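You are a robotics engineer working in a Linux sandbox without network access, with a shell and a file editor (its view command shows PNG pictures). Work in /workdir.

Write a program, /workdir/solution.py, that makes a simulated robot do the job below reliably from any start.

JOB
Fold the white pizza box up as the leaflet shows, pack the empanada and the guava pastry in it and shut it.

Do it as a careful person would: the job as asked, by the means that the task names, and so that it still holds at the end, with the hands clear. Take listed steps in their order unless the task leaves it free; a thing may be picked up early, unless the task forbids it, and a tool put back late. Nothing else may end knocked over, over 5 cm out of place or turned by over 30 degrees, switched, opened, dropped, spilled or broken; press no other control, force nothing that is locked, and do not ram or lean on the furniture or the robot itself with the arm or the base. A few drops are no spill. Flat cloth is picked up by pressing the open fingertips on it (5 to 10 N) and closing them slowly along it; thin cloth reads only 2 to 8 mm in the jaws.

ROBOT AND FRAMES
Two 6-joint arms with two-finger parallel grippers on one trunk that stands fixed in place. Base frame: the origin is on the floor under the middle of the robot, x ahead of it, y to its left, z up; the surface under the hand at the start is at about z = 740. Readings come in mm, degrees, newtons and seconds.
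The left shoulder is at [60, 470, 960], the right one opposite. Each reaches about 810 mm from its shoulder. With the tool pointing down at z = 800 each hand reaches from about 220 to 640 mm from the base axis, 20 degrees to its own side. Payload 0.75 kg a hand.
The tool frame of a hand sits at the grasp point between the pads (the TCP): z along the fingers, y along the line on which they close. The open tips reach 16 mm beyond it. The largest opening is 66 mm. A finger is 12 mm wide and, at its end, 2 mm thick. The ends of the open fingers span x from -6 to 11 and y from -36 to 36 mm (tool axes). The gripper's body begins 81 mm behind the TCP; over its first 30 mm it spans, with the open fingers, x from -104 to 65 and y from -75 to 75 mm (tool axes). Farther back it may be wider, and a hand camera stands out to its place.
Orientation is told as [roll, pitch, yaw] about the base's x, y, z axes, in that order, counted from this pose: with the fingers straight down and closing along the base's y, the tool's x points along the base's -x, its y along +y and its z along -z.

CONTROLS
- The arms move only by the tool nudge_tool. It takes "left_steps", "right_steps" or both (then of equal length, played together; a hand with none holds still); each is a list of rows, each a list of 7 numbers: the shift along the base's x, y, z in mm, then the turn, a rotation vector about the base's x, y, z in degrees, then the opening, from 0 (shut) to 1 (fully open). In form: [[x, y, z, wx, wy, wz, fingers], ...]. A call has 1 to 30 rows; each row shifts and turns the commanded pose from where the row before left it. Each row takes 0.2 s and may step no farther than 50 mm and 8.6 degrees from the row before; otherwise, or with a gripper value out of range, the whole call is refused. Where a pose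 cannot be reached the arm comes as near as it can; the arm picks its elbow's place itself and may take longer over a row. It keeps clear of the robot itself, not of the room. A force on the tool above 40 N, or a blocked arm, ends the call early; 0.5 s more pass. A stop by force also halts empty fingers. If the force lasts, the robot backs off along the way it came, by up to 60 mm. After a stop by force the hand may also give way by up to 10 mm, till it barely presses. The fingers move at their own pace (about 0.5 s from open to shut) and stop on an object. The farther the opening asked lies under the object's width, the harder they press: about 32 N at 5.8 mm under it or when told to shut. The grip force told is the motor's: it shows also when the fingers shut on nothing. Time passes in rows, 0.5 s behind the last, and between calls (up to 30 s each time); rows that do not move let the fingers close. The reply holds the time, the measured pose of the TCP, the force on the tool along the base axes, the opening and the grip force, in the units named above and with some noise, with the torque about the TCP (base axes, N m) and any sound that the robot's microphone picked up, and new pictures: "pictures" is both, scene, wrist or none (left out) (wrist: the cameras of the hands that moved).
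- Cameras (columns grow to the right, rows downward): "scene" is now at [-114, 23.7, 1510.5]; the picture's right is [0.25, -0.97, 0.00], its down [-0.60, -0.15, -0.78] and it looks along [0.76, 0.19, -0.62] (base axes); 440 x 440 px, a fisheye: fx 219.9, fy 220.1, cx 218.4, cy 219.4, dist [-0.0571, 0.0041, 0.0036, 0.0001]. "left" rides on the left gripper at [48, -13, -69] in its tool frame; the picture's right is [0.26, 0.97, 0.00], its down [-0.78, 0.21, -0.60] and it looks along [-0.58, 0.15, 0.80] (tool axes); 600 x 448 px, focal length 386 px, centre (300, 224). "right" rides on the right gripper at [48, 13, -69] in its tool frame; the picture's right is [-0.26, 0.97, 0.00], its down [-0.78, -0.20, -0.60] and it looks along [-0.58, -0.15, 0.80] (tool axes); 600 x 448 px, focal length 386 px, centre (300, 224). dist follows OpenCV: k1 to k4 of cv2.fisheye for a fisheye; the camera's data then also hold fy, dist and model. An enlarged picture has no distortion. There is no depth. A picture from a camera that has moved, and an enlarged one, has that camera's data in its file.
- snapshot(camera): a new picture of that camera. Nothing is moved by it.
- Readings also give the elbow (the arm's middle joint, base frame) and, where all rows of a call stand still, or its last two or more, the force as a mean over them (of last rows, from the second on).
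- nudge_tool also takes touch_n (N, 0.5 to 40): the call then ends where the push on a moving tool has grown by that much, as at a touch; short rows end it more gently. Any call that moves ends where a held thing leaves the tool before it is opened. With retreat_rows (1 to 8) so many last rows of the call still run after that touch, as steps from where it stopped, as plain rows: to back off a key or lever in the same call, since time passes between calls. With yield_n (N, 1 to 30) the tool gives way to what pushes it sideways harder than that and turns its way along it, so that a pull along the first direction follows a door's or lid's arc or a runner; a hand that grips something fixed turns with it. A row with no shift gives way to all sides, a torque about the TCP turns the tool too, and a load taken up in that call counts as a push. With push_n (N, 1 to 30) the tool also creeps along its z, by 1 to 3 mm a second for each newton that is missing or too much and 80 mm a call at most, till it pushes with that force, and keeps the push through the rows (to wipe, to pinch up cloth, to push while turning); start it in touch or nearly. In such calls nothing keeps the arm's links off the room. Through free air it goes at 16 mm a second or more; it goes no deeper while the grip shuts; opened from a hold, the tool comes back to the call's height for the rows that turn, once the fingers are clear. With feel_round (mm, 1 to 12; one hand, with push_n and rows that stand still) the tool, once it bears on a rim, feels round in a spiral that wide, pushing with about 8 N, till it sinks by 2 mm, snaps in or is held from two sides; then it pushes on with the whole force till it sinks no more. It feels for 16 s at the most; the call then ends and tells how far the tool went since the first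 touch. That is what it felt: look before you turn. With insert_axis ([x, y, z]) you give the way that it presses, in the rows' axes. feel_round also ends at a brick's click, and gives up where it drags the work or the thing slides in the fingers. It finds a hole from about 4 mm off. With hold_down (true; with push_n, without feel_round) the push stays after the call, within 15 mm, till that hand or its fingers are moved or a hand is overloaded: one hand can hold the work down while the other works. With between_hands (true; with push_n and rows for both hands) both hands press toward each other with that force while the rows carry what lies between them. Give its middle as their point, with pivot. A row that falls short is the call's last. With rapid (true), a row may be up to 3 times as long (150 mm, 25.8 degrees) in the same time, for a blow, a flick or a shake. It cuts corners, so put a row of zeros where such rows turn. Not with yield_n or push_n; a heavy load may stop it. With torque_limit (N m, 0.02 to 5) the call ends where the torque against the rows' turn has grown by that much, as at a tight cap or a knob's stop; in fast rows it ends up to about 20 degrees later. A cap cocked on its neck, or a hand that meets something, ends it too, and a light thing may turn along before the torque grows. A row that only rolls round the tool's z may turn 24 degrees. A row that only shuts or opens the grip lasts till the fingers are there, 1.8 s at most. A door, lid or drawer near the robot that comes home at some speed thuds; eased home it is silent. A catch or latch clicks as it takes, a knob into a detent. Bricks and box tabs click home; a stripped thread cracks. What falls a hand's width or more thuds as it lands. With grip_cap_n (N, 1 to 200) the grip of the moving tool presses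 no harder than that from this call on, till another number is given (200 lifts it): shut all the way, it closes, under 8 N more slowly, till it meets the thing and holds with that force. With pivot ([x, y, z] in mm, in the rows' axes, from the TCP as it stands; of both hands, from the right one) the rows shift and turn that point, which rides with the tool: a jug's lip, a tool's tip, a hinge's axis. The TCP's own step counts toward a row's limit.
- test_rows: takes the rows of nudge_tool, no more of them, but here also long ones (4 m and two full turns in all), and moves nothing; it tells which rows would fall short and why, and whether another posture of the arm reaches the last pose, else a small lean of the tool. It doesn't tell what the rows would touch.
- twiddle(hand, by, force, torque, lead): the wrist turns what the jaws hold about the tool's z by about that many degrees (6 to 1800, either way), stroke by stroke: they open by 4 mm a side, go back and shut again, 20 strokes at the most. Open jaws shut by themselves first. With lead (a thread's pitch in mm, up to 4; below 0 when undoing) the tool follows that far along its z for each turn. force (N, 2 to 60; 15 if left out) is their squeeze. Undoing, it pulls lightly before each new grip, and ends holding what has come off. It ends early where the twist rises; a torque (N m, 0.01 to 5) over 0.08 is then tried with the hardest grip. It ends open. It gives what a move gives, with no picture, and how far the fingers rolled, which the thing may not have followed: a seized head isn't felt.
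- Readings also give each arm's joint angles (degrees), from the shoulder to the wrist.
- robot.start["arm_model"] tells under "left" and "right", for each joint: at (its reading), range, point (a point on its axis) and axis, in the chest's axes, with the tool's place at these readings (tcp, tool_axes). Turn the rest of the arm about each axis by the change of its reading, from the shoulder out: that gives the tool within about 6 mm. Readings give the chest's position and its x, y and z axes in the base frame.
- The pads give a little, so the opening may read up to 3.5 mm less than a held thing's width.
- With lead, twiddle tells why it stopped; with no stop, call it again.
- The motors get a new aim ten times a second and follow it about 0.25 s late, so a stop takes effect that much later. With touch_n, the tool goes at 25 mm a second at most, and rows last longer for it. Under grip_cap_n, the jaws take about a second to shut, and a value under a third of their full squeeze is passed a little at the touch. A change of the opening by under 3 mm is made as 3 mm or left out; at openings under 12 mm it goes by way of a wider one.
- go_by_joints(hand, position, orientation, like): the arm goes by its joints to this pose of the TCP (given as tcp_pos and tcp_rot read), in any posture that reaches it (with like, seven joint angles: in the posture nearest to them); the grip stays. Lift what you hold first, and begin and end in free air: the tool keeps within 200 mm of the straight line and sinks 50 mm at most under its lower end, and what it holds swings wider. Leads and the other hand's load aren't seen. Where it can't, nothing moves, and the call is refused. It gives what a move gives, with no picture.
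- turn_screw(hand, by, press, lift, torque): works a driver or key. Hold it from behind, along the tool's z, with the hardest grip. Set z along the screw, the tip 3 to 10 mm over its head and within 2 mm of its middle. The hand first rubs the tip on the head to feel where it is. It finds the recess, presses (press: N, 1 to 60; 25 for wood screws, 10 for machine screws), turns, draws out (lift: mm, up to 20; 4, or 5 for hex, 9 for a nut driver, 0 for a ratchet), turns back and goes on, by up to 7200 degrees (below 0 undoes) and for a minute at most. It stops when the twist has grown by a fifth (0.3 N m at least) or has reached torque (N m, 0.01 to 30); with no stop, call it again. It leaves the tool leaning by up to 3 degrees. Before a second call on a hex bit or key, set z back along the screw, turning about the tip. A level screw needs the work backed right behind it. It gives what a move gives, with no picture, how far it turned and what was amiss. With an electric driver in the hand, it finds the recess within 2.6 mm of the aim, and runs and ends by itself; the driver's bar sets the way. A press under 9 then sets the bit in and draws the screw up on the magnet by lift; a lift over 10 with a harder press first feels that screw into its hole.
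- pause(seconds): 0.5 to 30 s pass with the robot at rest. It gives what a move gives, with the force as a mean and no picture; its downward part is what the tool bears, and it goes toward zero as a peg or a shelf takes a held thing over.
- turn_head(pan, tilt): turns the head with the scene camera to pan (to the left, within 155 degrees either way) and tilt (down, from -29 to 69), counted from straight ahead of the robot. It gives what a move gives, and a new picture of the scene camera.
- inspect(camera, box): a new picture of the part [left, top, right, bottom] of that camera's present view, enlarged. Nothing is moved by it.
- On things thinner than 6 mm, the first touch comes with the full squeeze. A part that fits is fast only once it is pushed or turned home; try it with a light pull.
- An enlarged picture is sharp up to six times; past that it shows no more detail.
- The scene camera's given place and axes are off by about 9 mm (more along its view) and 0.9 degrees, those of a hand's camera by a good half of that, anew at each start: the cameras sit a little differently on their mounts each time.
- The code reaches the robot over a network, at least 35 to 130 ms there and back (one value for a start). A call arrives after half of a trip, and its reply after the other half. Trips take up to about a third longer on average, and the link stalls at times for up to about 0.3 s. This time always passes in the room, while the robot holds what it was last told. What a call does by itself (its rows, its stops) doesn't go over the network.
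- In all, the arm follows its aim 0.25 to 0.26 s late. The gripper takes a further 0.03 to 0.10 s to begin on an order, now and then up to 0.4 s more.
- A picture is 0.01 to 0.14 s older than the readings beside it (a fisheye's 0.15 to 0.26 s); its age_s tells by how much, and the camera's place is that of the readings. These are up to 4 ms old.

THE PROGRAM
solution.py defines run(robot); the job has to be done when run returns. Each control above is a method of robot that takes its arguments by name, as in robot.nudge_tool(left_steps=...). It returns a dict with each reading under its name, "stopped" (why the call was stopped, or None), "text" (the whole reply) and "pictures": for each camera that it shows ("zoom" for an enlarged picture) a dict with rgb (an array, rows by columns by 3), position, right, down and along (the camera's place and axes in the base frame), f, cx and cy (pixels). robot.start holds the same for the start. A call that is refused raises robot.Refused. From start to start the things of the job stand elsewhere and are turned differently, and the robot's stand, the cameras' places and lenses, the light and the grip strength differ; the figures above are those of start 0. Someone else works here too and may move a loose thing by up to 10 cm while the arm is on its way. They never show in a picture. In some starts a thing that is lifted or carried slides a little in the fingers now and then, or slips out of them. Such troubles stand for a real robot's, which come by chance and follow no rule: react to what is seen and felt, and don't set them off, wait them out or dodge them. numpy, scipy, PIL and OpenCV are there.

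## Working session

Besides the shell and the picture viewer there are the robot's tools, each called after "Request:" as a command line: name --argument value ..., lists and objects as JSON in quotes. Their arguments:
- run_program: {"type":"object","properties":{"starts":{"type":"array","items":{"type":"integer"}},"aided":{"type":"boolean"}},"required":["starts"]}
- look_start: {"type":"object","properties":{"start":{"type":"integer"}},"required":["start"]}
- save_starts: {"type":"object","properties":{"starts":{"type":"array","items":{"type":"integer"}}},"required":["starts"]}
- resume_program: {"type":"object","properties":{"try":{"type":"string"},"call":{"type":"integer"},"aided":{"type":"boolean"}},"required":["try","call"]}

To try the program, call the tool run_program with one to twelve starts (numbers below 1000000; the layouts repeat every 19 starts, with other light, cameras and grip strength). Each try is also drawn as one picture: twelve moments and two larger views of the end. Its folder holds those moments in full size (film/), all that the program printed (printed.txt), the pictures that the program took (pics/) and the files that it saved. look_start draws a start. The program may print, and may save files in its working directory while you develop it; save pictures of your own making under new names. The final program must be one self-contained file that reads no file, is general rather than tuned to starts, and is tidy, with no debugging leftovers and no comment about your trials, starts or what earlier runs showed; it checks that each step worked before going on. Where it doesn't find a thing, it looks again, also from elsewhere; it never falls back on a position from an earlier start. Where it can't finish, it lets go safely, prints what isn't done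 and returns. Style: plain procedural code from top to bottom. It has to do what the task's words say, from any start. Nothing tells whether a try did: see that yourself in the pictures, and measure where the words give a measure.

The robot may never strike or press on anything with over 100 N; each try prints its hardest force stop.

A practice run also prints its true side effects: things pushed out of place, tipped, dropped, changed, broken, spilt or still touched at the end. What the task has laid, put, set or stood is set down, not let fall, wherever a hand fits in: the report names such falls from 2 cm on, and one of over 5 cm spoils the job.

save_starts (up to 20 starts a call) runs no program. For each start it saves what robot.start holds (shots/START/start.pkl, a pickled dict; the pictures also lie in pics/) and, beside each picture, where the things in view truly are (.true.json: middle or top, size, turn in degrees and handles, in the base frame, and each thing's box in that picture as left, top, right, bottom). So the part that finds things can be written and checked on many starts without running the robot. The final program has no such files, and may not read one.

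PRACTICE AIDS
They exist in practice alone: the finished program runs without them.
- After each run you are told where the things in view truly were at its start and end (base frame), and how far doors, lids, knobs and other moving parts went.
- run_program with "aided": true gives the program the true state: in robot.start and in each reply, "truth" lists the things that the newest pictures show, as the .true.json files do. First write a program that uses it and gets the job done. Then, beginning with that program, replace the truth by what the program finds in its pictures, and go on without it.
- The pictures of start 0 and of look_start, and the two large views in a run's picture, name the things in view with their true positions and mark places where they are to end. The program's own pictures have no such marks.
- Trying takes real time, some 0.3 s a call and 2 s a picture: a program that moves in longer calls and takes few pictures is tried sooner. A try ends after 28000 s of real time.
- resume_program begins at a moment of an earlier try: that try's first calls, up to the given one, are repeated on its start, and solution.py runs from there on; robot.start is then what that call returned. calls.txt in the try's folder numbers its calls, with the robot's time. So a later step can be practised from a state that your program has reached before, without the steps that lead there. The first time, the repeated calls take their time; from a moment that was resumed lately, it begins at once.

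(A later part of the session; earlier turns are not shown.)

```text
truly, parts that move: white pizza box back wall turns from 90 (shut) to 0 (open) degrees: 0 at the start, -0.5 to 90.6 on the way, 89.8 at the end; white pizza box right side turns from 90 (shut) to 0 (open) degrees: -0 at the start, -0 to 140.8 on the way, 89.5 at the end; white pizza box right back ear turns from 90 (shut) to 0 (open) degrees: 0 at the start, -13 to 153.8 on the way, 89.6 at the end; white pizza box left side turns from 90 (shut) to 0 (open) degrees: -0 at the start, -0 to 146.2 on the way, 89.4 at the end; white pizza box left back ear turns from 90 (shut) to 0 (open) degrees: 0 at the start, -27.9 to 150.5 on the way, 89.6 at the end; white pizza box front wall turns from 90 (shut) to 0 (open) degrees: -0 at the start, -0.2 to 91.1 on the way, 89.5 at the end; white pizza box lid turns from 90 (shut) to 0 (open) degrees: 0 at the start, -0.2 to 93.6 on the way, 92.5 at the end; white pizza box right front ear turns from 90 (shut) to 0 (open) degrees: -0 at the start, -13.1 to 141.5 on the way, 89.6 at the end
The box is folded, packed and shut.

start 173: the program ran to its end; ended at 642 s after 263 calls; force stops 0; side effects: none; picture: runs/116_start173/film.png
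truly, at the start (base frame, mm): white pizza box middle [339.0, 140.0, 741.0], turned -11.0 degrees; empanada middle [414.0, -205.0, 755.0], turned -71.0 degrees; white pizza box inside top [339.0, 142.0, 743.0], turned -11.0 degrees; guava pastry middle [511.0, -183.0, 755.0], turned -81.0 degrees; white pizza box inner wall middle [307.0, -22.0, 741.0], turned to 0.0 degrees (shut 90.0, open 0.0); white pizza box wall top middle [312.0, 4.0, 741.0], turned to -0.0 degrees (shut 90.0, open 0.0); small baking sheet middle [463.0, -194.0, 744.0], turned -77.0 degrees; white pizza box front wall middle [317.0, 31.0, 741.0], turned to -0.0 degrees (shut 90.0, open 0.0); white pizza box right front ear middle [420.0, 9.0, 741.0], turned to -0.0 degrees (shut 90.0, open 0.0); white pizza box left side middle [235.0, 160.0, 741.0], turned to 0.0 degrees (shut 90.0, open 0.0); white pizza box back wall middle [360.0, 249.0, 741.0], turned to -0.0 degrees (shut 90.0, open 0.0); white pizza box right side middle [442.0, 120.0, 741.0], turned to 0.0 degrees (shut 90.0, open 0.0); white pizza box left back ear middle [256.0, 268.0, 741.0], turned to 0.0 degrees (shut 90.0, open 0.0); white pizza box right back ear middle [463.0, 228.0, 741.0], turned to 0.0 degrees (shut 90.0, open 0.0); white pizza box lid middle [380.0, 352.0, 741.0], turned to 0.0 degrees (shut 90.0, open 0.0); white pizza box left lid wing middle [287.0, 374.0, 741.0], turned to 0.0 degrees (shut 90.0, open 0.0)
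truly, at the end (base frame, mm): white pizza box middle [315.0, -307.0, 752.0], turned 2.0 degrees; empanada middle [414.0, -205.0, 755.0], turned -71.0 degrees; white pizza box inside top [315.0, -306.0, 753.0], turned 2.0 degrees; guava pastry middle [511.0, -183.0, 755.0], turned -81.0 degrees; white pizza box inner wall middle [313.0, -405.0, 801.0], turned to 73.7 degrees (shut 90.0, open 0.0); white pizza box wall top middle [316.0, -426.0, 788.0], turned to 32.6 degrees (shut 90.0, open 0.0); white pizza box right front ear middle [371.0, -393.0, 782.0], turned to 82.4 degrees (shut 90.0, open 0.0); white pizza box front wall middle [318.0, -410.0, 767.0], turned to 51.1 degrees (shut 90.0, open 0.0); white pizza box right side middle [396.0, -305.0, 786.0], turned to 83.4 degrees (shut 90.0, open 0.0); white pizza box left front ear middle [263.0, -396.0, 768.0], turned to 85.0 degrees (shut 90.0, open 0.0); white pizza box left side middle [230.0, -312.0, 766.0], turned to 87.1 degrees (shut 90.0, open 0.0); white pizza box right back ear middle [370.0, -207.0, 789.0], turned to 54.1 degrees (shut 90.0, open 0.0); white pizza box left back ear middle [247.0, -212.0, 773.0], turned to 54.1 degrees (shut 90.0, open 0.0); white pizza box back wall middle [310.0, -197.0, 756.0], turned to -1.2 degrees (shut 90.0, open 0.0); small baking sheet middle [463.0, -194.0, 744.0], turned -77.0 degrees; white pizza box lid middle [306.0, -91.0, 755.0], turned to -1.3 degrees (shut 90.0, open 0.0)
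truly, parts that move: white pizza box inner wall turns from 90 (shut) to 0 (open) degrees: 0 at the start, 0 to 126.3 on the way, 73.7 at the end; white pizza box wall top turns from 90 (shut) to 0 (open) degrees: -0 at the start, -0 to 60.6 on the way, 32.6 at the end; white pizza box front wall turns from 90 (shut) to 0 (open) degrees: -0 at the start, -0.2 to 90.9 on the way, 51.1 at the end; white pizza box right front ear turns from 90 (shut) to 0 (open) degrees: -0 at the start, -12.9 to 140.2 on the way, 82.4 at the end; white pizza box left side turns from 90 (shut) to 0 (open) degrees: 0 at the start, 0 to 147 on the way, 87.1 at the end; white pizza box back wall turns from 90 (shut) to 0 (open) degrees: -0 at the start, -2.9 to 2 on the way, -1.2 at the end; white pizza box right side turns from 90 (shut) to 0 (open) degrees: 0 at the start, 0 to 140.7 on the way, 83.4 at the end; white pizza box left back ear turns from 90 (shut) to 0 (open) degrees: 0 at the start, -29 to 107.3 on the way, 54.1 at the end
Could not yet roll the front wall in: stopped in row 2 (right hand): the held thing left the tool; the commanded pose is now the measured one
Could not yet roll the front wall in: the box is not to be seen
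Could not yet roll the front wall in: the box is not to be seen
Could not yet roll the front wall in: the box is not to be seen
Not done: roll the front wall in, crease the far back ear, crease the near back ear, loosen the lid, raise the back wall, fold the near wing, fold the far wing, fold the flap, pack the empanada, pack the guava pastry, shut the lid
```

```bash
cd /workdir; cp solution.py bak/clean_run116.py; tail -n 60 runs/116_start173/calls.txt | cut -c1-260; ls runs/116_start173/pics | tail -30; cat runs/116_start173/printed.txt
```

```text
204 438.2 s turn_head
205 438.3 s inspect
206 440.3 s turn_head
207 440.4 s inspect
208 462.7 s turn_head
209 462.8 s inspect
210 465.0 s nudge_tool
211 466.4 s nudge_tool
212 467.6 s nudge_tool
213 468.4 s go_by_joints
214 469.7 s nudge_tool
215 471.1 s nudge_tool
216 472.1 s nudge_tool
217 472.9 s go_by_joints
218 472.9 s inspect
219 473.9 s inspect
220 495.4 s inspect
221 497.4 s turn_head
222 497.4 s inspect
223 517.4 s turn_head
224 517.4 s inspect
225 519.5 s turn_head
226 519.6 s inspect
227 541.8 s turn_head
228 541.9 s inspect
229 543.9 s nudge_tool
230 545.3 s nudge_tool
231 546.6 s nudge_tool
232 547.3 s go_by_joints
233 548.7 s nudge_tool
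234 550.1 s nudge_tool
235 551.2 s nudge_tool
236 552.0 s go_by_joints
237 552.1 s inspect
238 553.1 s inspect
239 574.0 s inspect
240 576.1 s turn_head
241 576.2 s inspect
242 598.3 s turn_head
243 598.4 s inspect
244 600.5 s turn_head
245 600.6 s inspect
246 621.8 s turn_head
247 621.8 s inspect
248 624.1 s nudge_tool
249 625.5 s nudge_tool
250 626.6 s nudge_tool
251 627.4 s go_by_joints
252 628.8 s nudge_tool
253 630.2 s nudge_tool
254 631.4 s nudge_tool
255 632.3 s go_by_joints
256 633.6 s nudge_tool
257 635.1 s nudge_tool
258 636.3 s nudge_tool
259 637.1 s go_by_joints
260 638.5 s nudge_tool
261 639.8 s nudge_tool
262 641.0 s nudge_tool
263 641.8 s go_by_joints
264_scene.json
264_scene.png
265_zoom.json
265_zoom.png
266_scene.json
266_scene.png
267_zoom.json
267_zoom.png
276_zoom.json
276_zoom.png
277_zoom.json
277_zoom.png
278_zoom.json
278_zoom.png
280_scene.json
280_scene.png
281_zoom.json
281_zoom.png
282_scene.json
282_scene.png
283_zoom.json
283_zoom.png
284_scene.json
284_scene.png
285_zoom.json
285_zoom.png
286_scene.json
286_scene.png
287_zoom.json
287_zoom.png
Could not yet roll the front wall in: stopped in row 2 (right hand): the held thing left the tool; the commanded pose is now the measured one
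Could not yet roll the front wall in: the box is not to be seen
Could not yet roll the front wall in: the box is not to be seen
Could not yet roll the front wall in: the box is not to be seen
Not done: roll the front wall in, crease the far back ear, crease the near back ear, loosen the lid, raise the back wall, fold the near wing, fold the far wing, fold the flap, pack the empanada, pack the guava pastry, shut the lid
```

View /workdir/runs/116_start173/film.png

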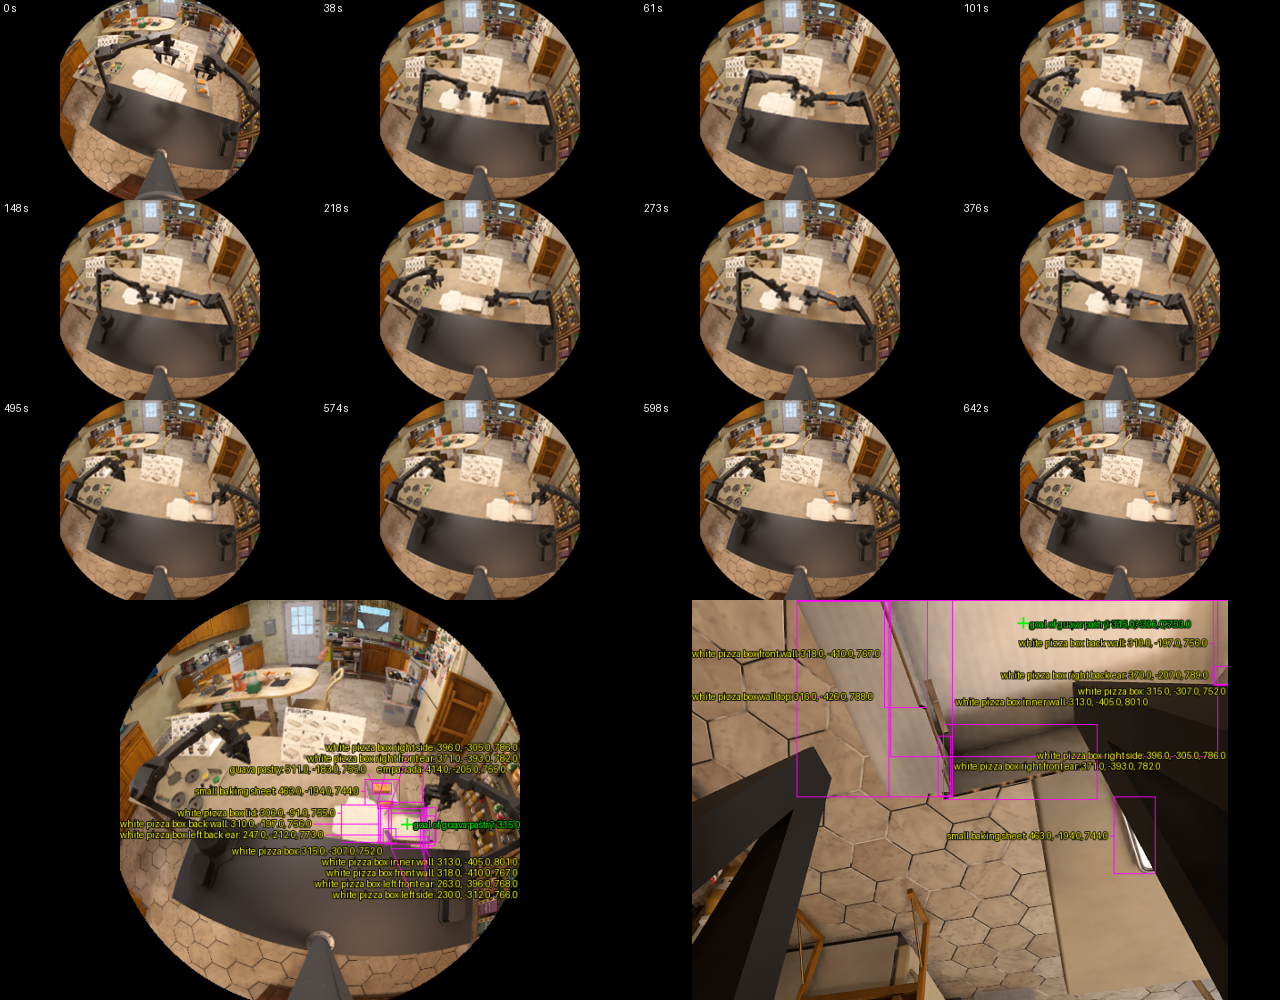

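```bash
cd /workdir/src; cat a_base.py
```

```text
"""Folds a pizza box from its flat blank, packs an empanada and a guava pastry in it and shuts it.

Lengths are in mm, angles in degrees, forces in N. Places on the box are (u, v, z): from the middle of its
floor, u runs away from the robot, v toward the lid and z up from the table.
"""
import re
from collections import namedtuple
from types import SimpleNamespace
import cv2
import numpy as np
from scipy.ndimage import map_coordinates
from scipy.optimize import least_squares
from scipy.spatial.transform import Rotation
'# What the program has learnt so far: the arms, the cameras, the place of the box and its folds.'
S=SimpleNamespace()
class Hitch(Exception):
    """A move was stopped, or something is not as the step needs it."""
'## Geometry and the arms'
TABLE=740.
CARD=2.9
SIDE={'left':-1.,'right':1.}
DOWN=np.diag([-1.,1,-1])
NONE=np.zeros(3)
JOINT_RANGE=np.array([[-174,-103,14,-174,-104,-174],[174,69.6,177,174,125.5,174]])
JOINT_STIFFNESS=np.array([170,210,450,75,190,17])*1e3
def turn(vector): return Rotation.from_rotvec(np.array(vector,float),degrees=True).as_matrix()
def turn_vector(matrix): return Rotation.from_matrix(matrix).as_rotvec(degrees=True)
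def cos_sin(angle): return np.cos(np.radians(angle)),np.sin(np.radians(angle))
def rx(angle):
    c,s=cos_sin(angle); return np.array([[1,0,0],[0,c,-s],[0,s,c]])
def ry(angle):
    c,s=cos_sin(angle); return np.array([[c,0,s],[0,1,0],[-s,0,c]])
def rz(angle):
    c,s=cos_sin(angle); return np.array([[c,-s,0],[s,c,0],[0,0,1]])
def bearing(x,y): return np.degrees(np.arctan2(y,x))
def shoulder(hand): return np.array([60,-470*SIDE[hand],960])
def chain(hand,q):
    """The points and axes of the six joints at the angles q, and the tool's place and axes."""
    s=SIDE[hand]; root=shoulder(hand)
    waist=rz(s*q[0]); upper=waist@ry(q[1]); elbow=root+upper@[60,0,300]
    fore=upper@ry(q[2]); wrist=elbow+300*fore[:,2]
    rolled=fore@rz(s*q[3]); tool=rolled@ry(q[4])@rz(s*q[5])
    axes=[s*waist[:,2],waist[:,1],waist[:,1],s*fore[:,2],rolled[:,1],s*tool[:,2]]
    return [root,root,elbow,wrist,wrist,wrist],axes,wrist+200*tool[:,2],tool
def forward(hand,q): return chain(hand,q)[2:]
def jacobian(hand,q):
    points,axes,p,_=chain(hand,q)
    return np.vstack([np.cross(axes,p-np.array(points)).T,np.transpose(axes)])
def inverse(hand,p,R):
    """The joint angles for a pose of the tool, elbow up."""
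    s=SIDE[hand]; wrist=p-200*R[:,2]-shoulder(hand)
    span=min(np.linalg.norm(wrist),605.9); upper=np.hypot(60,300); crook=bearing(300,60)
    q1=bearing(*wrist[:2])
    q2=bearing(wrist[2],np.hypot(*wrist[:2]))-np.degrees(np.arccos((upper**2+span**2-300**2)/(2*upper*span)))-crook
    q3=180+crook-np.degrees(np.arccos((upper**2+300**2-span**2)/(600*upper)))
    M=(rz(q1)@ry(q2+q3)).T@R
    return np.array([s*q1,q2,q3,s*bearing(M[0,2],M[1,2]),np.degrees(np.arccos(np.clip(M[2,2],-1,1))),s*bearing(-M[2,0],M[2,1])])
def reach(hand,p,R):
    """How far the wrist is from the shoulder; the arm is stretched out at 606."""
    return np.linalg.norm(p-200*R[:,2]-shoulder(hand))
def in_reach(hand,goal):
    """A goal, drawn toward the shoulder if the arm would have to stretch for it."""
    wrist=goal.p-200*goal.R[:,2]-shoulder(hand)
    return goal._replace(p=goal.p-wrist*max(0,1-596/np.linalg.norm(wrist)))
def trail(hand,q,heading):
    """By how much each joint stays behind its command, from weight and from friction against its heading."""
    lever=jacobian(hand,q)[2]
    sag=lever*[0,.00165,.0012,.002,.002,0]-[0,.5,0,0,0,0]
    return sag+(abs(lever)*[0,.0011,0,0,0,0]+[.18,.63,.42,.25,.3,.22])*heading
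'## Moving'
'# A pose of the TCP, the opening, the force to press with, and the point of the tool that goes straight there.'
Goal=namedtuple('Goal','p R grip push point')
def read_pose(reply,hand):
    angles=Rotation.from_euler('xyz',reply[hand+'_tcp_rot'],degrees=True)
    return np.array(reply[hand+'_tcp_pos'],float),angles.as_matrix()@DOWN
def call(name,**arguments):
    """Uses a control of the robot and notes its readings."""
    try: reply=getattr(S.robot,name)(**arguments)
    except S.robot.Refused as refusal: raise Hitch(f'{name} was refused: {refusal}')
    S.clicked|='click' in reply['text']
    if 'left_tcp_pos' in reply:
        S.reply=reply
        for hand,arm in S.arm.items(): arm.q=inverse(hand,*read_pose(reply,hand))
    return reply
def wait(seconds): call('pause',seconds=seconds)
def true_pose(hand): return forward(hand,S.arm[hand].q+S.arm[hand].offset)
def free(p,R,grip=1.): return Goal(np.array(p,float),R,grip,NONE,NONE)
def stay(hand):
    """Makes the pose that the arm has now its goal."""
    arm=S.arm[hand]; p,R=true_pose(hand)
    arm.goal=arm.goal._replace(p=p,R=R,push=NONE)
def begin(robot):
    S.robot,S.reply,S.arm=robot,robot.start,{}
    S.head=np.zeros(6); S.fold=dict.fromkeys(PANELS,0.); S.packed={}; S.found_x=0; S.view=None; S.calibrated=S.clicked=S.rolled=False
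    for hand in SIDE:
        pose=read_pose(robot.start,hand)
        S.arm[hand]=SimpleNamespace(q=inverse(hand,*pose),offset=np.zeros(6),mount=np.zeros(6),heading=np.zeros(6),command=pose,goal=free(*pose))
def jump(hand,p,R):
    """Goes by the joints through free air; after it the commanded pose is known exactly."""
    arm=S.arm[hand]; q=inverse(hand,np.array(p,float),R)-arm.offset; command=forward(hand,q)
    angles=Rotation.from_matrix(command[1]@DOWN).as_euler('xyz',degrees=True)
    call('go_by_joints',hand=hand,position=command[0].tolist(),orientation=angles.tolist(),like=np.insert(q,2,0).tolist())
    arm.command,arm.goal=command,free(p,R,arm.goal.grip)
def unwound(hand,way):
    """A way, with a goal put in halfway wherever the shortest turn would wind the last joint past its end."""
    goals=[S.arm[hand].goal]
    for b in way:
        a=goals[-1]; p=(a.p+b.p)/2; q=(inverse(hand,a.p,a.R)+inverse(hand,b.p,b.R))/2
        if abs(inverse(hand,p,turn(turn_vector(b.R@a.R.T)/2)@a.R)[5]-q[5])>90: goals.append(free(p,forward(hand,q)[1],a.grip))
        goals.append(b)
    return goals[1:]
def in_steps(ways,step,swing,least):
    """Cuts the hands' ways into equally many goals, at most `step` mm and `swing` degrees apart."""
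    fine={hand:[S.arm[hand].goal] for hand in ways}
    for i in range(max(map(len,ways.values()))):
        legs={hand:(fine[hand][-1],way[min(i,len(way)-1)]) for hand,way in ways.items()}
        lengths=[max(np.linalg.norm(b.p-a.p+(b.R-a.R)@b.point)/step,np.linalg.norm(turn_vector(b.R@a.R.T))/swing) for a,b in legs.values()]
        count=max(least,int(np.ceil(max(lengths)-1e-6)))
        for hand,(a,b) in legs.items():
            for f in np.arange(1,count+1)/count:
                R=turn(f*turn_vector(b.R@a.R.T))@a.R
                p=(a.p+a.R@b.point)*(1-f)+(b.p+b.R@b.point)*f-R@b.point
                fine[hand].append(b._replace(p=p,R=R,push=a.push*(1-f)+b.push*f))
    return {hand:goals[1:] for hand,goals in fine.items()}
def rows_for(hand,goals):
    """The rows that take a soft arm through the goals: they lead it by its offsets, its trail and its load."""
    arm=S.arm[hand]; rows=[]
    def strained(goal): return inverse(hand,goal.p+.2*goal.push,goal.R)
    before=strained(arm.goal) if arm.goal.push.any() else arm.q+arm.offset
    for goal in goals:
        q=inverse(hand,goal.p,goal.R); pressing=goal.push.any()
        load=np.degrees(jacobian(hand,q).T@np.r_[goal.push,np.cross(goal.R@goal.point,goal.push)]/JOINT_STIFFNESS)
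        if pressing and np.linalg.norm(goal.p-arm.goal.p)<.01: arm.heading=np.clip(load/.3,-1,1)
        else: arm.heading=np.clip(arm.heading*(1 if pressing else .6)+(strained(goal)-before)/.12,-1,1)
        before,arm.goal=strained(goal),goal
        p,R=forward(hand,np.clip(q+load-arm.offset+trail(hand,before,arm.heading),*JOINT_RANGE))
        shift,twist=p-arm.command[0],turn_vector(R@arm.command[1].T)
        share=1/max(1,np.linalg.norm(shift)/49.5,np.linalg.norm(twist)/8.5)
        rows.append([*(shift*share).tolist(),*(twist*share).tolist(),float(goal.grip)])
        arm.command=(arm.command[0]+shift*share,turn(twist*share)@arm.command[1])
    return rows
def go(left=None,right=None,step=25,swing=6,least=1,rest=0,loose=False,**options):
    """Moves one hand or both to a goal, or through a list of goals, and then rests for some rows.

    With `loose` the jaws only push the card about, so that it is no hitch when they lose it. Nor is it one when the
    other hand, which holds the box down, is overloaded: that hand eases off, and the move goes on.
    """
    ways={hand:unwound(hand,way if isinstance(way,list) else [way]) for hand,way in(('left',left),('right',right)) if way}
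    ways=in_steps(ways,step,swing,least)
    rows={hand:rows_for(hand,goals) for hand,goals in ways.items()}
    for steps in rows.values(): steps+=[[0,0,0,0,0,0,steps[-1][6]]]*rest
    for i in range(0,max(map(len,rows.values())),30):
        reply=call('nudge_tool',**{hand+'_steps':steps[i:i+30] for hand,steps in rows.items()},**options)
        if reply['stopped'] or 'now the measured' in reply['text'] or 'out of reach' in reply['text']:
            ends={hand:arm.goal for hand,arm in S.arm.items()}
            for hand,arm in S.arm.items():
                stay(hand)
                if 'now the measured' in reply['text']: arm.command=forward(hand,arm.q+trail(hand,arm.q,0))
            if loose and 'left the tool' in str(reply['stopped']): return go(step=8,least=2,rest=rest,loose=True,**ends,**options)
            overload=re.search(r'row (\d+) \((\w+) hand\): the force',str(reply['stopped']))
            if overload and (hand:=overload[2]) not in ways and ends[hand].push[2]<-5:
                go(least=2,**{hand:ends[hand]._replace(push=.65*ends[hand].push)})
                left_over={hand:way[np.clip(i+int(overload[1])-2,0,len(way)-1):] for hand,way in ways.items()}
                return go(step=step,swing=swing,rest=rest,loose=loose,**left_over,**options)
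            raise Hitch(reply['stopped'] or 'a pose was out of reach')
    return reply
def lag(hand):
    """By how much the tool is short of its goal."""
    goal=S.arm[hand].goal; p,R=true_pose(hand)
    return goal.p-p+(goal.R-R)@goal.point
def creep(hand,goals):
    """Takes a hand through goals one by one, making up for what it stays behind each."""
    lead=NONE; most=np.array([4,5,10])
    for goal in goals:
        go(step=7,loose=True,**{hand:goal._replace(p=goal.p+lead)})
        if np.linalg.norm(lag(hand))>19: raise Hitch('the card has jammed')
        lead=np.clip(.3*lead+.7*lag(hand),-most,most)
def hurry(**ways):
    """A move through free air."""
    return go(step=40,swing=7.8,**ways)
'## Goals on the box'
def set_box(place):
    """Notes where the box is: x, y and yaw."""
    S.box=np.array(place,float); S.axes=rz(S.box[2])
def placed(place,points): return np.asarray(points,float)@rz(place[2]).T+[place[0],place[1],TABLE]
def on_box(*point): return placed(S.box,point)
def upright(lean,toward,roll):
    """Tool axes: turned by `roll` about the vertical, then the fingers leant toward a bearing."""
    return turn(rz(toward)@[0,-lean,0])@rz(roll)@DOWN
def aim(lean,toward,roll=0): return S.axes@upright(lean,toward,roll)
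def tilted(u,v): return aim(np.hypot(u,v),bearing(u,v))
def at(point,R,grip=0,finger=0,push=NONE,depth=0):
    """The goal that has a fingertip (-1 or 1; 0 is between them), or what lies `depth` behind it, at a point."""
    tip=np.array([3.4,finger*33*grip,16.-depth])
    return Goal(on_box(*point)-R@tip,R,grip,S.axes@push,tip)
def tip(hand):
    """Where on the box the fingertip of the last goal has got to."""
    p,R=true_pose(hand); return S.axes.T@(p+R@S.arm[hand].goal.point-on_box(0,0,0))
def raised(hand,height):
    """The hand's goal, lifted until both fingertips are at least so high over the table."""
    goal=S.arm[hand].goal; low=min((goal.p+goal.R@[3.4,k*33*goal.grip,16])[2] for k in(-1,1))
    return in_reach(hand,goal._replace(p=goal.p+[0,0,max(0,TABLE+height-low)],push=NONE))
def aside(hand,height=75):
    """The way up to a height and out of the head camera's view."""
    up=raised(hand,height); wrist=np.array([340,440,TABLE+max(390,height+216)] if hand=='left' else [330,-370,1110])
    R=up.R if hand=='left' else DOWN
    return [up,up._replace(p=wrist+200*R[:,2],R=R)]
```

```bash
cd /workdir/src; sed -n 1,420p e_job.py
```

```text
'## Holding and sliding the box'
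def press(hand,u,v,force,R,over=70):
    """The way down to pressing on the card with the shut fingertips."""
    return [raised(hand,over)]+[at((u,v,z),R) for z in(over,22,7)]+[at((u,v,CARD),R,push=(0,0,-force*f)) for f in(.4,.8,1)]
def look_again():
    """Looks where a hand has nudged the box; it is a hitch if the box has gone much farther."""
    before=S.box; look()
    if np.linalg.norm((S.box-before)*[1,1,1.5])>18: raise Hitch('the box has been moved')
def pin(hand,u,v,force,R):
    """Holds the box down with a hand, unless it does so there already, and looks where that has left the box."""
    goal=S.arm[hand].goal
    if not goal.push.any() or np.linalg.norm(tip(hand)[:2]-[u,v])>9 or np.linalg.norm(turn_vector(R@goal.R.T))>9:
        way=press(hand,u,v,force,R); excess=hurry(**{hand:way})[hand+'_wrist_force'][2]-force-5
        if excess>2: go(**{hand:way[-1]._replace(push=np.array([0,0,min(excess-force,-2)]))})
        look_again()
def braced(hand,force):
    """The holding hand's goal, leaning against a sideways force."""
    goal=S.arm[hand].goal; return goal._replace(push=goal.push*[0,0,1]+S.axes@force)
def holding_card(hand): return S.reply[hand+'_grip_width']>.9
def step_back(*hands,height=75):
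    """Takes hands up and out of the view."""
    hurry(**{hand:aside(hand,height) for hand in hands})
    for hand in hands:
        if np.linalg.norm(lag(hand))>10: jump(hand,*S.arm[hand].goal[:2])
def foothold(hand,way):
    """Where and how a hand can best press on the card to drag it along a way; None if it can't.

    It keeps off the creases, in which a fingertip could wedge.
    """
    flat,rolled=S.fold['front']<15,S.rolled; yaw=way[-1][2]
    if hand=='left':
        R=upright(15,90,0) if flat or rolled else tilted(3,-26)
        rows=(115,*range(10,71,15),*range(160,260,15)) if flat else [42] if not rolled else range(175,260,15) if lid_height()<9 else []
    else:
        R=upright(25,90+yaw,yaw-90*rolled); rows=(-112,-160) if flat else (-14,-29) if rolled and not S.packed else []
    def cost(point):
        tips=[placed(place,[*point,0]) for place in way]
        spans=np.array([reach(hand,p-16*R[:,2],R) for p in tips]); x=np.array(tips)[:,0]
        return 10*np.maximum(0,[spans-570,(320 if flat else 270)-spans,275-x,x-450]).max()+np.hypot(point[0],point[1]-rows[0])
    points=[(u,v) for u in(range(-60,61,15) if flat else(-15,0,15)) for v in rows]
    best=min(points,key=cost,default=None)
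    if best and reach(hand,on_box(*best,0)-16*R[:,2],R)<598: return best,R
def stages(target): return np.linspace(S.box,target,2+int(abs(target[2]-S.box[2])/12))
def drag(target,*hands):
    """Hands that press on the card draw it to a place; they lean into its friction and make up for their lag."""
    way=stages(target); feet={hand:tip(hand) for hand in hands}; goals={hand:[] for hand in hands}
    for before,place in zip(way,way[1:]):
        set_box(place)
        for hand,foot in feet.items():
            goal=S.arm[hand].goal; shift=placed(place,foot)-placed(before,foot)
            push=goal.push-.45*goal.push[2]*shift/max(np.linalg.norm(shift),4)
            goals[hand]+=[goal._replace(p=placed(p,foot)-goal.R@goal.point,push=push) for p in(before,place)]
    go(step=12,**goals)
    ends={hand:way[-1] for hand,way in goals.items()}
    leads={hand:S.axes@(feet[hand]-tip(hand))-13*end.push/end.push[2] for hand,end in ends.items()}
    go(least=2,**{hand:end._replace(p=end.p+leads[hand]*[1,1,0]) for hand,end in ends.items()})
    go(**{hand:end._replace(push=end.push*[0,0,1]) for hand,end in ends.items()})
def clear_place(x):
    """A place for the blank, this far from the robot, that is in easy reach and clear of the baking sheet."""
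    food=survey_food()
    if len(food)<2: return np.array([x,175,0])
    a,b=(place[:2] for place in food.values())
    sheet=around([*(a+b)/2,bearing(*(a-b))],(-110,110),(-75,75))[[0,1,3,2],:2].astype(np.float32)
    def cost(place):
        overlap=max(cv2.pointPolygonTest(sheet,point[:2].tolist(),True) for point in placed(place,RIM[RIM[:,1]<-120]))
        return 5*max(0,overlap+10)+place[1]-2*place[2]
    return np.array(min(([x,y,yaw] for y in range(145,201,5) for yaw in(0,-5,-10)),key=cost))
def slide(target,slack=1):
    """Drags the box to a place under the fingertips; it takes both hands to turn it."""
    S.place=target
    for attempt in range(6):
        feet={hand:foot for hand in SIDE if (foot:=foothold(hand,stages(target)))}
        way=np.array(target if len(feet)==2 else [*target[:2],S.box[2]]); miss=way-S.box
        if not feet or max(np.hypot(*miss[:2])/8,abs(miss[2])/3)<slack+attempt/6: return
        idle=[hand for hand in SIDE if hand not in feet and S.arm[hand].goal.push.any()]
        if idle: step_back(*idle)
        hurry(**{hand:press(hand,*point,7,R) for hand,(point,R) in feet.items()})
        drag(way,*feet)
        step_back(*feet); look()
    raise Hitch('the box does not slide to its place')
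def get_ready():
    """Finds the blank, draws it to where both hands reach it, and calibrates on it."""
    S.head=np.zeros(6)
    for arm in S.arm.values(): arm.offset=arm.mount=np.zeros(6)
    for hand,s in SIDE.items(): jump(hand,[300,-430*s,1000],upright(0,0,30*s))
    find_blank(); S.found_x=max(S.found_x,S.box[0]); slide(clear_place(350),3)
    S.calibrated=calibrate()
    return S.calibrated
'## Side walls and ears'
def blade(heading,roll,along):
    """For the edge that faces a heading: a function that places the outer finger of the open hand, and that heading."""
    outward=rz(heading)[:,0]
    def place(r,z,out=0,up=0,lean=12,grip=1):
        R=aim(lean,heading+180,roll)
        return at(rz(heading)@[r,along,z],R,grip,np.sign(R[:,1]@S.axes@outward),outward*out+[0,0,up])
    return place,outward
def curve(place,crease,level=0):
    """A function that places the finger on an arc round a crease, pushing toward it and along the arc."""
    def arc(angle,r,inward=0,onward=0,**how):
        c,s=cos_sin(angle); return place(crease+r*c,level+.5+r*s,-inward*c-onward*s,onward*c,**how)
    return arc
def touch_down(place,r):
    """Lands the left fingertip on the table and tells at what height it has met that."""
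    hurry(left=[raised('left',75),place(r,75,lean=6),place(r,20,lean=6)])
    way=[place(r,4,lean=6)]
    for z in(.5,-1.5,-3.5,-5.5):
        if go(left=way+[place(r,z,0,-4,lean=6)],step=10)['left_wrist_force'][2]>7.5: break
        way=[]
    return tip('left')[2]
def scoop(place,outward):
    """Bends a flat side wall up by pushing on its cut edge, and then gets the left fingertip under it."""
    force=15+S.attempt; give=.4*force; edge,length=129,47.5
    level=touch_down(place,edge+9); down=-1.5-S.attempt
    go(left=[place(edge,level,-5,down,lean=6),place(edge-give,level,-force,down,lean=4)],right=braced('right',outward*give),least=3)
    arc=curve(place,edge-give-length,level-.5)
    go(left=[arc(a,length-2*min(1,a/12),force,3.6*min(1,a/14),lean=2) for a in(3,8,14,22,29)],step=2.5)
    r,z=tip('left')@outward,min(tip('left')[2]-level,.7*length)
    go(left=[place(max(r+12,edge),level+z*.8,lean=6),place(edge+7,level+7,lean=20),place(edge+6,level,0,-3,lean=20)],step=10)
    edge=np.clip(r-np.sqrt(length**2-z**2)+length,edge-7,edge)
    go(left=place(edge-4,level,-8,-.5,lean=20),least=3)
    return curve(place,min(edge,tip('left')@outward+1)-length,level)
def fold_wall(side):
    """Raises a side wall and presses it far over for a while, so that it springs back to about upright."""
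    name='wall',side
    slide(clear_place(333 if side==FAR else np.clip(S.found_x,405,426)))
    pin('right',5,-48,20,tilted(5-5*side,42))
    place,outward=blade(90-90*side,-90,8 if side==FAR else -12)
    if S.fold[name]<20:
        arc=scoop(place,outward)
        go(left=[arc(a,r,8,2,lean=20) for a,r in((10,45),(20,43.5),(32,42.5),(45,42))],step=4.5)
    else:
        arc=curve(place,81.5); angle=np.clip(S.fold[name]-30,2,50)
        hurry(left=[place(135,75,lean=20),arc(angle,58,lean=20),arc(angle,42,lean=20)])
    over=[arc(a,36,0,push,lean=20,grip=.5) for a,push in((100,3),(120,4),(135,6),(145,7))]
    go(left=[arc(60,38,2,lean=20),arc(80,36,lean=20)]+over,right=braced('right',NONE),step=9,rest=2)
    wait(8)
    go(left=[arc(130,36,lean=20,grip=.5),arc(100,38,lean=20,grip=.5),arc(60,42,grip=.5),place(112,70,grip=.5)])
    step_back('left','right')
    for splay in(-8,-28) if side==NEAR else[0]:
        look({name:84,('front ear',side):splay,('back ear',side):splay})
        if S.fold[name]>76: return True
    return False
def ear_arc(side,end,R,grip=0):
    """A function that places the fingers beside an ear (`end`: -1 front, 1 back) that is folded in by an angle."""
    def arc(angle,z=45,r=35):
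        c,s=cos_sin(angle); return at((side*(83.5-r*s),end*(83.5+r*c),z),R,grip,depth=25)
    return arc
def fold_front_ear(side):
    """The left fingers back the wall while the right ones sweep its front ear in."""
    name='front ear',side
    if side==FAR: slide(clear_place(340))
    pin('left',65 if side==FAR else -68,40,12,tilted(3,-16))
    def leaning(lean): return ear_arc(side,-1,tilted(15 if side==FAR else 0,lean))
    arc=leaning(22+np.clip(reach('right',*leaning(22)(125)[:2])-574,0,30)/3)
    hurry(right=[raised('right',70),arc(-55,95,46),arc(-55,45,46)])
    go(right=[arc(a) for a in(-25,0,20,50,75,95,112,124-4*side+3*S.attempt)],step=14,rest=2)
    wait(7)
    go(right=[arc(100),arc(80,50),arc(60,70),arc(45,95)])
    step_back('left','right'); look({name:87})
    return S.fold[name]>81-4*S.attempt
def fold_back_ear(side):
    """The left hand takes a back ear from above and turns it in."""
    name='back ear',side
    pin('right',0,-120,15,tilted(0,25))
    def grip(angle,opening,z=47): return ear_arc(side,1,aim(0,0,side*(angle-90)),opening)(angle,z,30)
    start=S.fold[name]
    hurry(left=[grip(start,.7,100),grip(start,.7)])
    go(left=grip(start,0),rest=2)
    go(left=[grip(a,0) for a in np.linspace(start,108,6)[1:]],swing=8,rest=4)
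    go(left=[grip(85,0),grip(62,0)],swing=8)
    go(left=grip(62,.6),rest=1)
    step_back('left'); look({name:58})
    return S.fold[name]>40
'## The front wall, which rolls over the ears'
WORK_PLACE=[331,80,2]
ROLLED={name:90 for group in FOLD_GROUPS[:5] for name in group}
def ray(angle):
    c,s=cos_sin(angle); return np.array([-c,s])
def on_front(wall,along,out=1.5):
    """(v, z) of a point on the outside of the front wall when that is raised by an angle."""
    return [-86.3,CARD/2]+along*ray(wall)+out*ray(wall-90)
def on_inner(wall,curl,along,out=1.5):
    """The same for the inner wall, which is curled over by a further angle."""
    return on_front(wall,48.2,0)+6.5*ray(wall+curl/2)+along*ray(wall+curl)+out*ray(wall+curl-90)
def prong(point,lean,push=(0,0),gap=66,finger=-1,u=0):
    """The right hand's goal with its outer (-1) or inner (1) fingertip at a point (v, z)."""
    return at((u,*point),aim(lean,90),gap/66,finger,(0,*push))
def hold_behind():
    """The left hand holds the floor down while the right one works on the front wall."""
    pin('left',0,42,14,tilted(3,-26))
def lane():
    """Where along the inner wall's edge a finger can lie low without touching the food before it."""
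    pieces=[in_box(name,place) for name,place in survey_food().items()]
    spans=[points[points[:,1]>-300,0] for points in pieces if points[:,1].max()>-268]
    return max(range(-50,51,5),key=lambda u:min([28]+[max(span.min()-u,u-span.max()) for span in spans])-abs(u)/50)
def front_is_up(): return S.fold['front']+2*S.fold['ridge']>32
def raise_front():
    """The left hand lifts the box by its far wall, so that a right finger gets under the front wall and raises it."""
    if front_is_up(): return True
    step_back('right'); u=lane(); lean=90-S.fold['wall',FAR]
    def grip(z,opening,tilt=0,force=0): return at((81.5+22*np.tan(np.radians(lean)),5,z),aim(lean+tilt,180,-90),opening,push=(0,0,-force))
    hurry(left=[raised('left',90),grip(90,.5),grip(62,.5)],right=[prong((-202,z),45,u=u) for z in(75,25)]); look_again()
    go(left=grip(22,.5),right=prong((-202,7),45,u=u),step=12)
    go(left=grip(22,0),rest=2)
    if not holding_card('left'): raise Hitch('the far wall is not in the jaws')
    go(left=grip(46,0,4),step=8)
    go(right=prong((-168,7),45,u=u),step=10)
    go(left=[grip(30,0),grip(22,0,0,3),grip(22,0,0,8)],right=[prong(on_front(wall,along),45,u=u*share) for wall,along,share in((14,80,1),(22,68,.6),(32,56,0))],step=10)
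    go(right=[prong(on_front(wall,along),45,-3*ray(wall-90)) for wall,along in((45,50),(60,46),(75,44),(85,44))],step=10,rest=4)
    go(right=[prong(point,45) for point in(on_front(60,43),(-135,28),(-195,60),(-215,110))],step=20)
    go(left=grip(24,.5),rest=1)
    step_back('left','right'); look({'front':41,'ridge':2})
    return front_is_up()
def crease_ridge():
    """Takes the inner wall so deep that the pads keep its own crease straight, and twists it up round the ridge's."""
    if not raise_front(): return False
    hold_behind()
    def grip(wall,total,opening=0,back=2.5,push=0):
        return at((0,*on_front(wall,48.2,0)+back*ray(total)),aim(90-total,90),opening,push=(0,0,-push))
    wall=S.fold['front']; total=np.clip(wall+2*S.fold['ridge'],45,90)
    hurry(right=[raised('right',110),grip(wall,total,.6,70)]); go(right=grip(wall,total,.6),step=12)
    go(right=grip(wall,total),rest=3)
    if not holding_card('right'): raise Hitch('the inner wall is not in the jaws')
    most=max(angle for angle in range(80,113) if angle==80 or reach('right',*grip(2,angle)[:2])<588)
    go(right=[grip(wall*(1-f)+2*f,total*(1-f)+most*f,push=5*f) for f in np.linspace(.2,1,5)],rest=2)
    wait(5)
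    go(right=[grip(18,75),grip(36,82)])
    go(right=grip(36,82,.5),rest=1)
    go(right=[prong((-150,28),20),prong((-150,10),45),prong(on_front(8,43,2.5),45)],step=15,swing=8)
    go(right=[prong(on_front(wall,43,2.5),45,-4*ray(wall-90)) for wall in(20,32,45,60,75,85)],step=10,rest=4)
    go(right=[prong(on_front(60,43),45),prong((-135,28),45),prong((-180,73),45)],step=20)
    step_back('right'); look({'front':41,'ridge':29})
    return S.fold['front']>25 and 2*S.fold['ridge']>35
def is_rolled():
    """A front wall that stays upright is held by its tabs, and it holds the side walls and their ears square."""
    if S.fold['front']>80:
        S.rolled=True; S.fold|=ROLLED; look()
    return S.rolled
def curl_front():
    """Raises the front wall against the ears and rolls the inner wall down over them, between the right fingers."""
    def poke(wall,curl,force,out=1.5): return prong(on_inner(wall,curl,25,out),30,-force*ray(wall+curl-90),50,1)
    def lift(wall,lean=45,gap=66): return prong(on_front(wall,34),lean,-3*ray(wall-90),gap)
    def clasp(wall,curl,push,force):
        point=on_inner(wall,curl,np.interp(curl,[110,150],[25,32])); across=point-on_front(wall,np.interp(curl,[85,150],[34,18]))
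        return prong(point,max(2,bearing(*across)),(push,-force),np.hypot(*across),1)
    wall=S.fold['front']; curl=np.clip(2*S.fold['ridge'],40,104); S.clicked=False
    if curl<80:
        hurry(right=[prong((-150,z),30,gap=50,finger=1) for z in(130,95)]+[poke(wall,curl,0,14)])
        way=[poke(wall,curl,0),poke(58,max(curl,60),2),poke(71,max(curl,64),2),clasp(82,max(curl,74),3,3)]
    else:
        hurry(right=[prong((-175,z),45) for z in(100,50)]+[prong(on_front(wall,34,12),45)])
        way=[lift(w) for w in np.linspace(wall,84,4)]+[lift(85,40,56),lift(86,35,46)]
    way+=[clasp(w,c,*forces) for w,c,*forces in((86,84,4,4),(87,94,4,6),(88,104,4,8),(88,116,3,9),(89,128,3,9),(89,140,2,8),(89,153,2,6),(89,167,2,5)) if c>=curl]
    creep('right',way)
def roll_front():
    """Rolls the inner wall in and, with the box free to follow the jaws, clamps it until its tabs click home.

    Friction alone may keep the wall up for a while, so that without a click it is only trusted after several tries.
    """
    if S.clicked and is_rolled(): return True
    slide(WORK_PLACE); hold_behind()
    def clamp(v,z,lean,opening,force=0): return at((0,v,z),aim(lean,90),opening,push=(0,0,-force))
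    if S.fold['front']>80: hurry(right=[clamp(-150,110,0,.75),clamp(-74,90,0,.75),clamp(-74,20,0,.75)])
    else: curl_front()
    go(left=raised('left',14),least=2)
    for attempt in range(4):
        go(right=[clamp(-80,16,0,.42),clamp(-80,12,-6,.42)],least=2,rest=2,loose=True)
        go(right=clamp(-83,12,-6,0),rest=4,grip_cap_n=200,loose=True)
        for squeeze,force in(14,4),(11,6),(9,8),(7,8):
            if not S.clicked and S.reply['right_grip_width']<12: go(right=clamp(-85,12,-4,0,force),least=2,rest=6,grip_cap_n=squeeze,loose=True)
        if S.clicked: break
    go(right=clamp(-83,16,0,.5),rest=2,grip_cap_n=200,loose=True)
    step_back('left','right'); look(S.fold|(ROLLED if S.clicked else {'front':50,'ridge':54}))
    return (S.clicked or S.attempt>1) and is_rolled()
'## Back wall, lid, wings and flap'
def straddle(v,z,force=0,brace=0,gap=16):
    """The right hand's goal over the front wall, with its inner fingertip at (v, z)."""
    return prong((v,z),42,(brace,-force),gap,1)
def hold_front(**left):
    """The right hand holds the box down by its front wall; the left one may move meanwhile."""
    hurry(right=[raised('right',80),straddle(-105,80),straddle(-97,58)],**left)
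    go(right=[straddle(-75,58),straddle(-75,46,10)],step=8,rest=2); look_again()
def leave_front():
    """Takes the right hand off the front wall."""
    go(right=straddle(-75,48,gap=30),least=3)
    go(right=[straddle(-77,60,gap=30),straddle(-110,72,gap=30),prong((-150,90),40,gap=30)],step=14)
def hold_floor():
    """The right hand holds the box's floor down while the left one works on the lid."""
    slide(WORK_PLACE,1 if lid_height()<9 else 2)
    pin('right',0,-14,16,aim(24,90,-90))
def crease_back_ear(side):
    """Presses a back ear well over, so that it stays square to its wall and the back wall can close on it."""
    name='back ear',side
    hold_floor()
    arc=ear_arc(side,1,tilted(3 if side==FAR else -5,-22)); start=min(25,S.fold[name]-32)
    hurry(left=[raised('left',70),arc(start,95,42),arc(start,45,42)])
    go(left=[arc(a) for a in(50,75,95,110,122)],step=14,rest=2)
    wait(7)
    go(left=[arc(95),arc(65),arc(45),arc(45,95)])
    step_back('left'); look({name:92})
    return S.fold[name]>84
def lid_frame(wall,bend):
    """A point on the lid's crease and the lid's axes, when the back wall and the lid are folded by these angles."""
    return np.array([0,86.3,CARD/2])+rx(wall)@[0,47.7,0],rx(wall+bend)
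def gripping(frame,crease,out,angle,inset,slant,opening,back,flip):
    """A grip on a panel that is folded by an angle round a crease of the lid; `out` points to its edge when flat."""
    origin,A=frame; out=np.array(out,float); line=np.cross(out,[0,0,1]); panel=A@turn(line*angle); c,s=cos_sin(slant)
    z=-(out*c+abs(line)*s); y=np.array([0,0,-flip])
    return at(origin+A@crease+panel@(out*inset-z*back),S.axes@panel@np.c_[np.cross(y,z),y,z],opening)
def flap_grip(wall,bend,angle=0,opening=0,back=0): return gripping(lid_frame(wall,bend),[0,162,0],[0,1,0],angle,14,0,opening,back,1)
def loosen_lid():
    """Bends the flat lid up so that it stays clear of the table: a closing finger pushes on the flap's edge."""
    if lid_height()>25: return True
    hold_floor()
    place,outward=blade(90,0,0)
    touch_down(place,342); arm=S.arm['left']; grip=.6-.04*S.attempt
    stay('left'); arm.heading*=0
    go(left=arm.goal._replace(grip=grip,point=place(0,0,grip=grip).point),rest=3,grip_cap_n=15)
    arc=curve(place,tip('left')@outward-200.5)
    go(left=[arc(a,r,force+S.attempt,lean=lean,grip=grip) for a,r,force,lean in((1,200,6,6),(4,200,6,6),(10,199.5,6,8),(18,199,6,12),(27,198,5,16),(36,197,4,20),(44,197,3,26))],step=14,rest=5)
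    go(left=[arc(30,200,lean=28,grip=grip),arc(16,204,lean=35,grip=grip),place(352,25,lean=45,grip=grip)],step=20,grip_cap_n=200)
    hurry(left=place(352,110,lean=45)); look({'lid':12})
    return lid_height()>14
def raise_back():
    """Takes the lid by its flap and raises the back wall with it."""
    hold_floor()
    wall,bend,height=S.fold['back'],S.fold['lid'],lid_height()
    if height<75:
        place,_=blade(90,0,0); low=max(5,height-30); wall,bend=4,34
        hurry(left=[raised('left',110),place(352,110,lean=45),place(352,low+15,lean=45)])
        go(left=[place(346,low,lean=50),place(312,low,lean=52),place(308,low+18,lean=56),flap_grip(4,30,0,1)],step=14,swing=8)
    else:
        hurry(left=[raised('left',height+60),flap_grip(wall,bend,0,1,70),flap_grip(wall,bend,0,1)])
    go(left=flap_grip(wall,bend),rest=2)
    go(left=[flap_grip(*x) for x in((12,50),(22,70),(26,88))],swing=8,rest=10)
    go(left=[flap_grip(*x) for x in((50,62),(75,40),(90,29))],swing=8)
    wait(5)
    go(left=[flap_grip(72,33),flap_grip(50,37)])
    go(left=flap_grip(50,37,0,1),rest=2)
    go(left=flap_grip(50,37,0,1,60))
    step_back('left',height=290); look({'back':42,'lid':36})
    return S.fold['back']>25 and S.fold['back']+S.fold['lid']>62
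def fold_wing(side):
    """Takes a wing of the lid by its end and twists it far over, so that it springs back to square."""
    name='wing',side
    hold_floor()
    frame=lid_frame(S.fold['back'],S.fold['lid']); start=S.fold[name]
    def grip(angle,opening,back=0): return gripping(frame,[77.5*side,133,0],[side,0,0],angle,24,62 if side==FAR else 64,opening,back,side)
    opening=1 if start<45 else .5
    hurry(left=[raised('left',290),grip(start,opening,65)])
    go(left=grip(start,opening))
    go(left=grip(start,0),rest=2)
    go(left=[grip(a,0) for a in np.linspace(start,160+2*S.attempt,8)[1:]],swing=8,rest=2)
    wait(7)
    go(left=grip(156,.2),rest=1)
    go(left=[grip(angle,.25,back) for angle,back in((145,10),(120,22),(98,40),(94,65))],swing=8)
    step_back('left',height=290); look({name:88})
    return S.fold[name]>83
def fold_flap():
    """Takes the flap and bends it over while the lid is laid back, which leaves the box open for packing."""
    hold_front() if S.packed else hold_floor()
    wall,bend=S.fold['back'],S.fold['lid']; start=min(S.fold['flap'],118-wall-bend)
    def grip(share,angle,opening,back=0): return flap_grip(wall*share,8+(bend-8)*share,angle,opening,back)
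    hurry(left=[raised('left',290),grip(1,start,1,60)])
    go(left=grip(1,start,1))
    go(left=grip(1,start,0),rest=2)
    go(left=[grip(share,max(start,125*(1-share)),0) for share in(.8,.6,.4,.2,0)],swing=8,rest=2)
    wait(5)
    wall,bend=40,24
    go(left=[grip(share,angle,0) for share,angle in((.15,100),(.3,80),(.42,72))],swing=8)
    go(left=grip(.42,72,.3),rest=1)
    go(left=grip(.42,72,.3,70))
    step_back('left',height=200)
    if S.packed: leave_front()
    step_back('right'); look({'back':10,'lid':21,'flap':69})
    return S.fold['flap']>50
'## Packing'
def survey_food(wanted=tuple(FOOD)):
    """Looks for the food: on the right of the table, then all over it, and then with the head turned elsewhere."""
    food={}; right,middle,whole=((250,660),(-430,-20)),((220,560),(-120,300)),((200,720),(-520,520))
    for view,patch in[(S.home,right),(S.home,middle),(S.home,whole)]+[(view,whole) for view in VIEWS[1:]]:
        turn_head(view)
        for name,(place,_) in find_food(true_camera(head_picture(around(NONE,*patch)))).items(): food.setdefault(name,place)
        if all(name in food for name in wanted): break
    turn_head(S.home)
    return food
def in_box(name,place):
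    """The points of a piece that lies at a place, on the box's axes."""
    return (placed(place,FOOD[name])-on_box(0,0,0))@S.axes
def is_packed(name,place): return (abs(in_box(name,place)[:,:2]-[0,2])<69).all()
def food_grip(place,ahead=(0,0,-6)):
    """The tool's axes for taking a piece across its width, or for having it `ahead`, and the heading of its length.

    The fingertips stay level as far as the arm's reach allows, since only the lowest part of the sides is steep.
    """
    heading=(place[2]+30)%180-30
    def axes(cant): return rz(heading)@rx(-cant)@upright(17,0,0)
    cant=min(range(-15,16),key=lambda c:abs(c)+max(0,reach('right',placed(place,[0,0,15])-axes(c)@ahead,axes(c))-586))
    return axes(cant),heading
def orange_at(name,place,picture):
    """How much of the outline that a piece has at a place is orange in a picture, and how much of what is round it."""
    camera=true_camera(picture); outline=np.zeros_like(picture['dark'])
    cv2.fillConvexPoly(outline,cv2.convexHull(project(camera,placed(place,FOOD[name]+[0,0,4])).astype(np.int32)),1)
    warm=warmth(picture); clear=picture['dark']==0
    inside,about=warm[(outline>0)&clear],warm[(cv2.dilate(outline,np.ones((81,81)))>outline)&clear]
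    level=np.percentile(about,30)+.4; note('   lies',(inside>level).mean(),(about>level).mean())
    return (inside>level).mean(),(about>level).mean()
def food_goal(place,R,z,opening,force=0):
    """The goal that has the lower fingertip at a height over a place."""
    tips=np.array([3.4,0,16])
    return Goal(placed(place,[0,0,z+33*abs(R[2,1])+1.5])-R@tips,R,opening,np.array([0,0,-force]),tips)
def check_jaws(name):
    """It is a hitch unless the right jaws are as far apart as a piece is wide."""
    if not 40<S.reply['right_grip_width']<58: raise Hitch(f'the {name} is not in the jaws')
def take(name,place):
    """Looks at a piece from close by, feels for the surface under it, lifts it gently and gives where it lay."""
    for attempt in range(3):
        ahead=-50,0,135; R,_=food_grip(place,ahead)
        reply=hurry(right=free(placed(place,[0,0,15])-R@ahead,R),rest=2,pictures='wrist')
        seen=find_food(true_camera(hand_picture('right',reply)))
```

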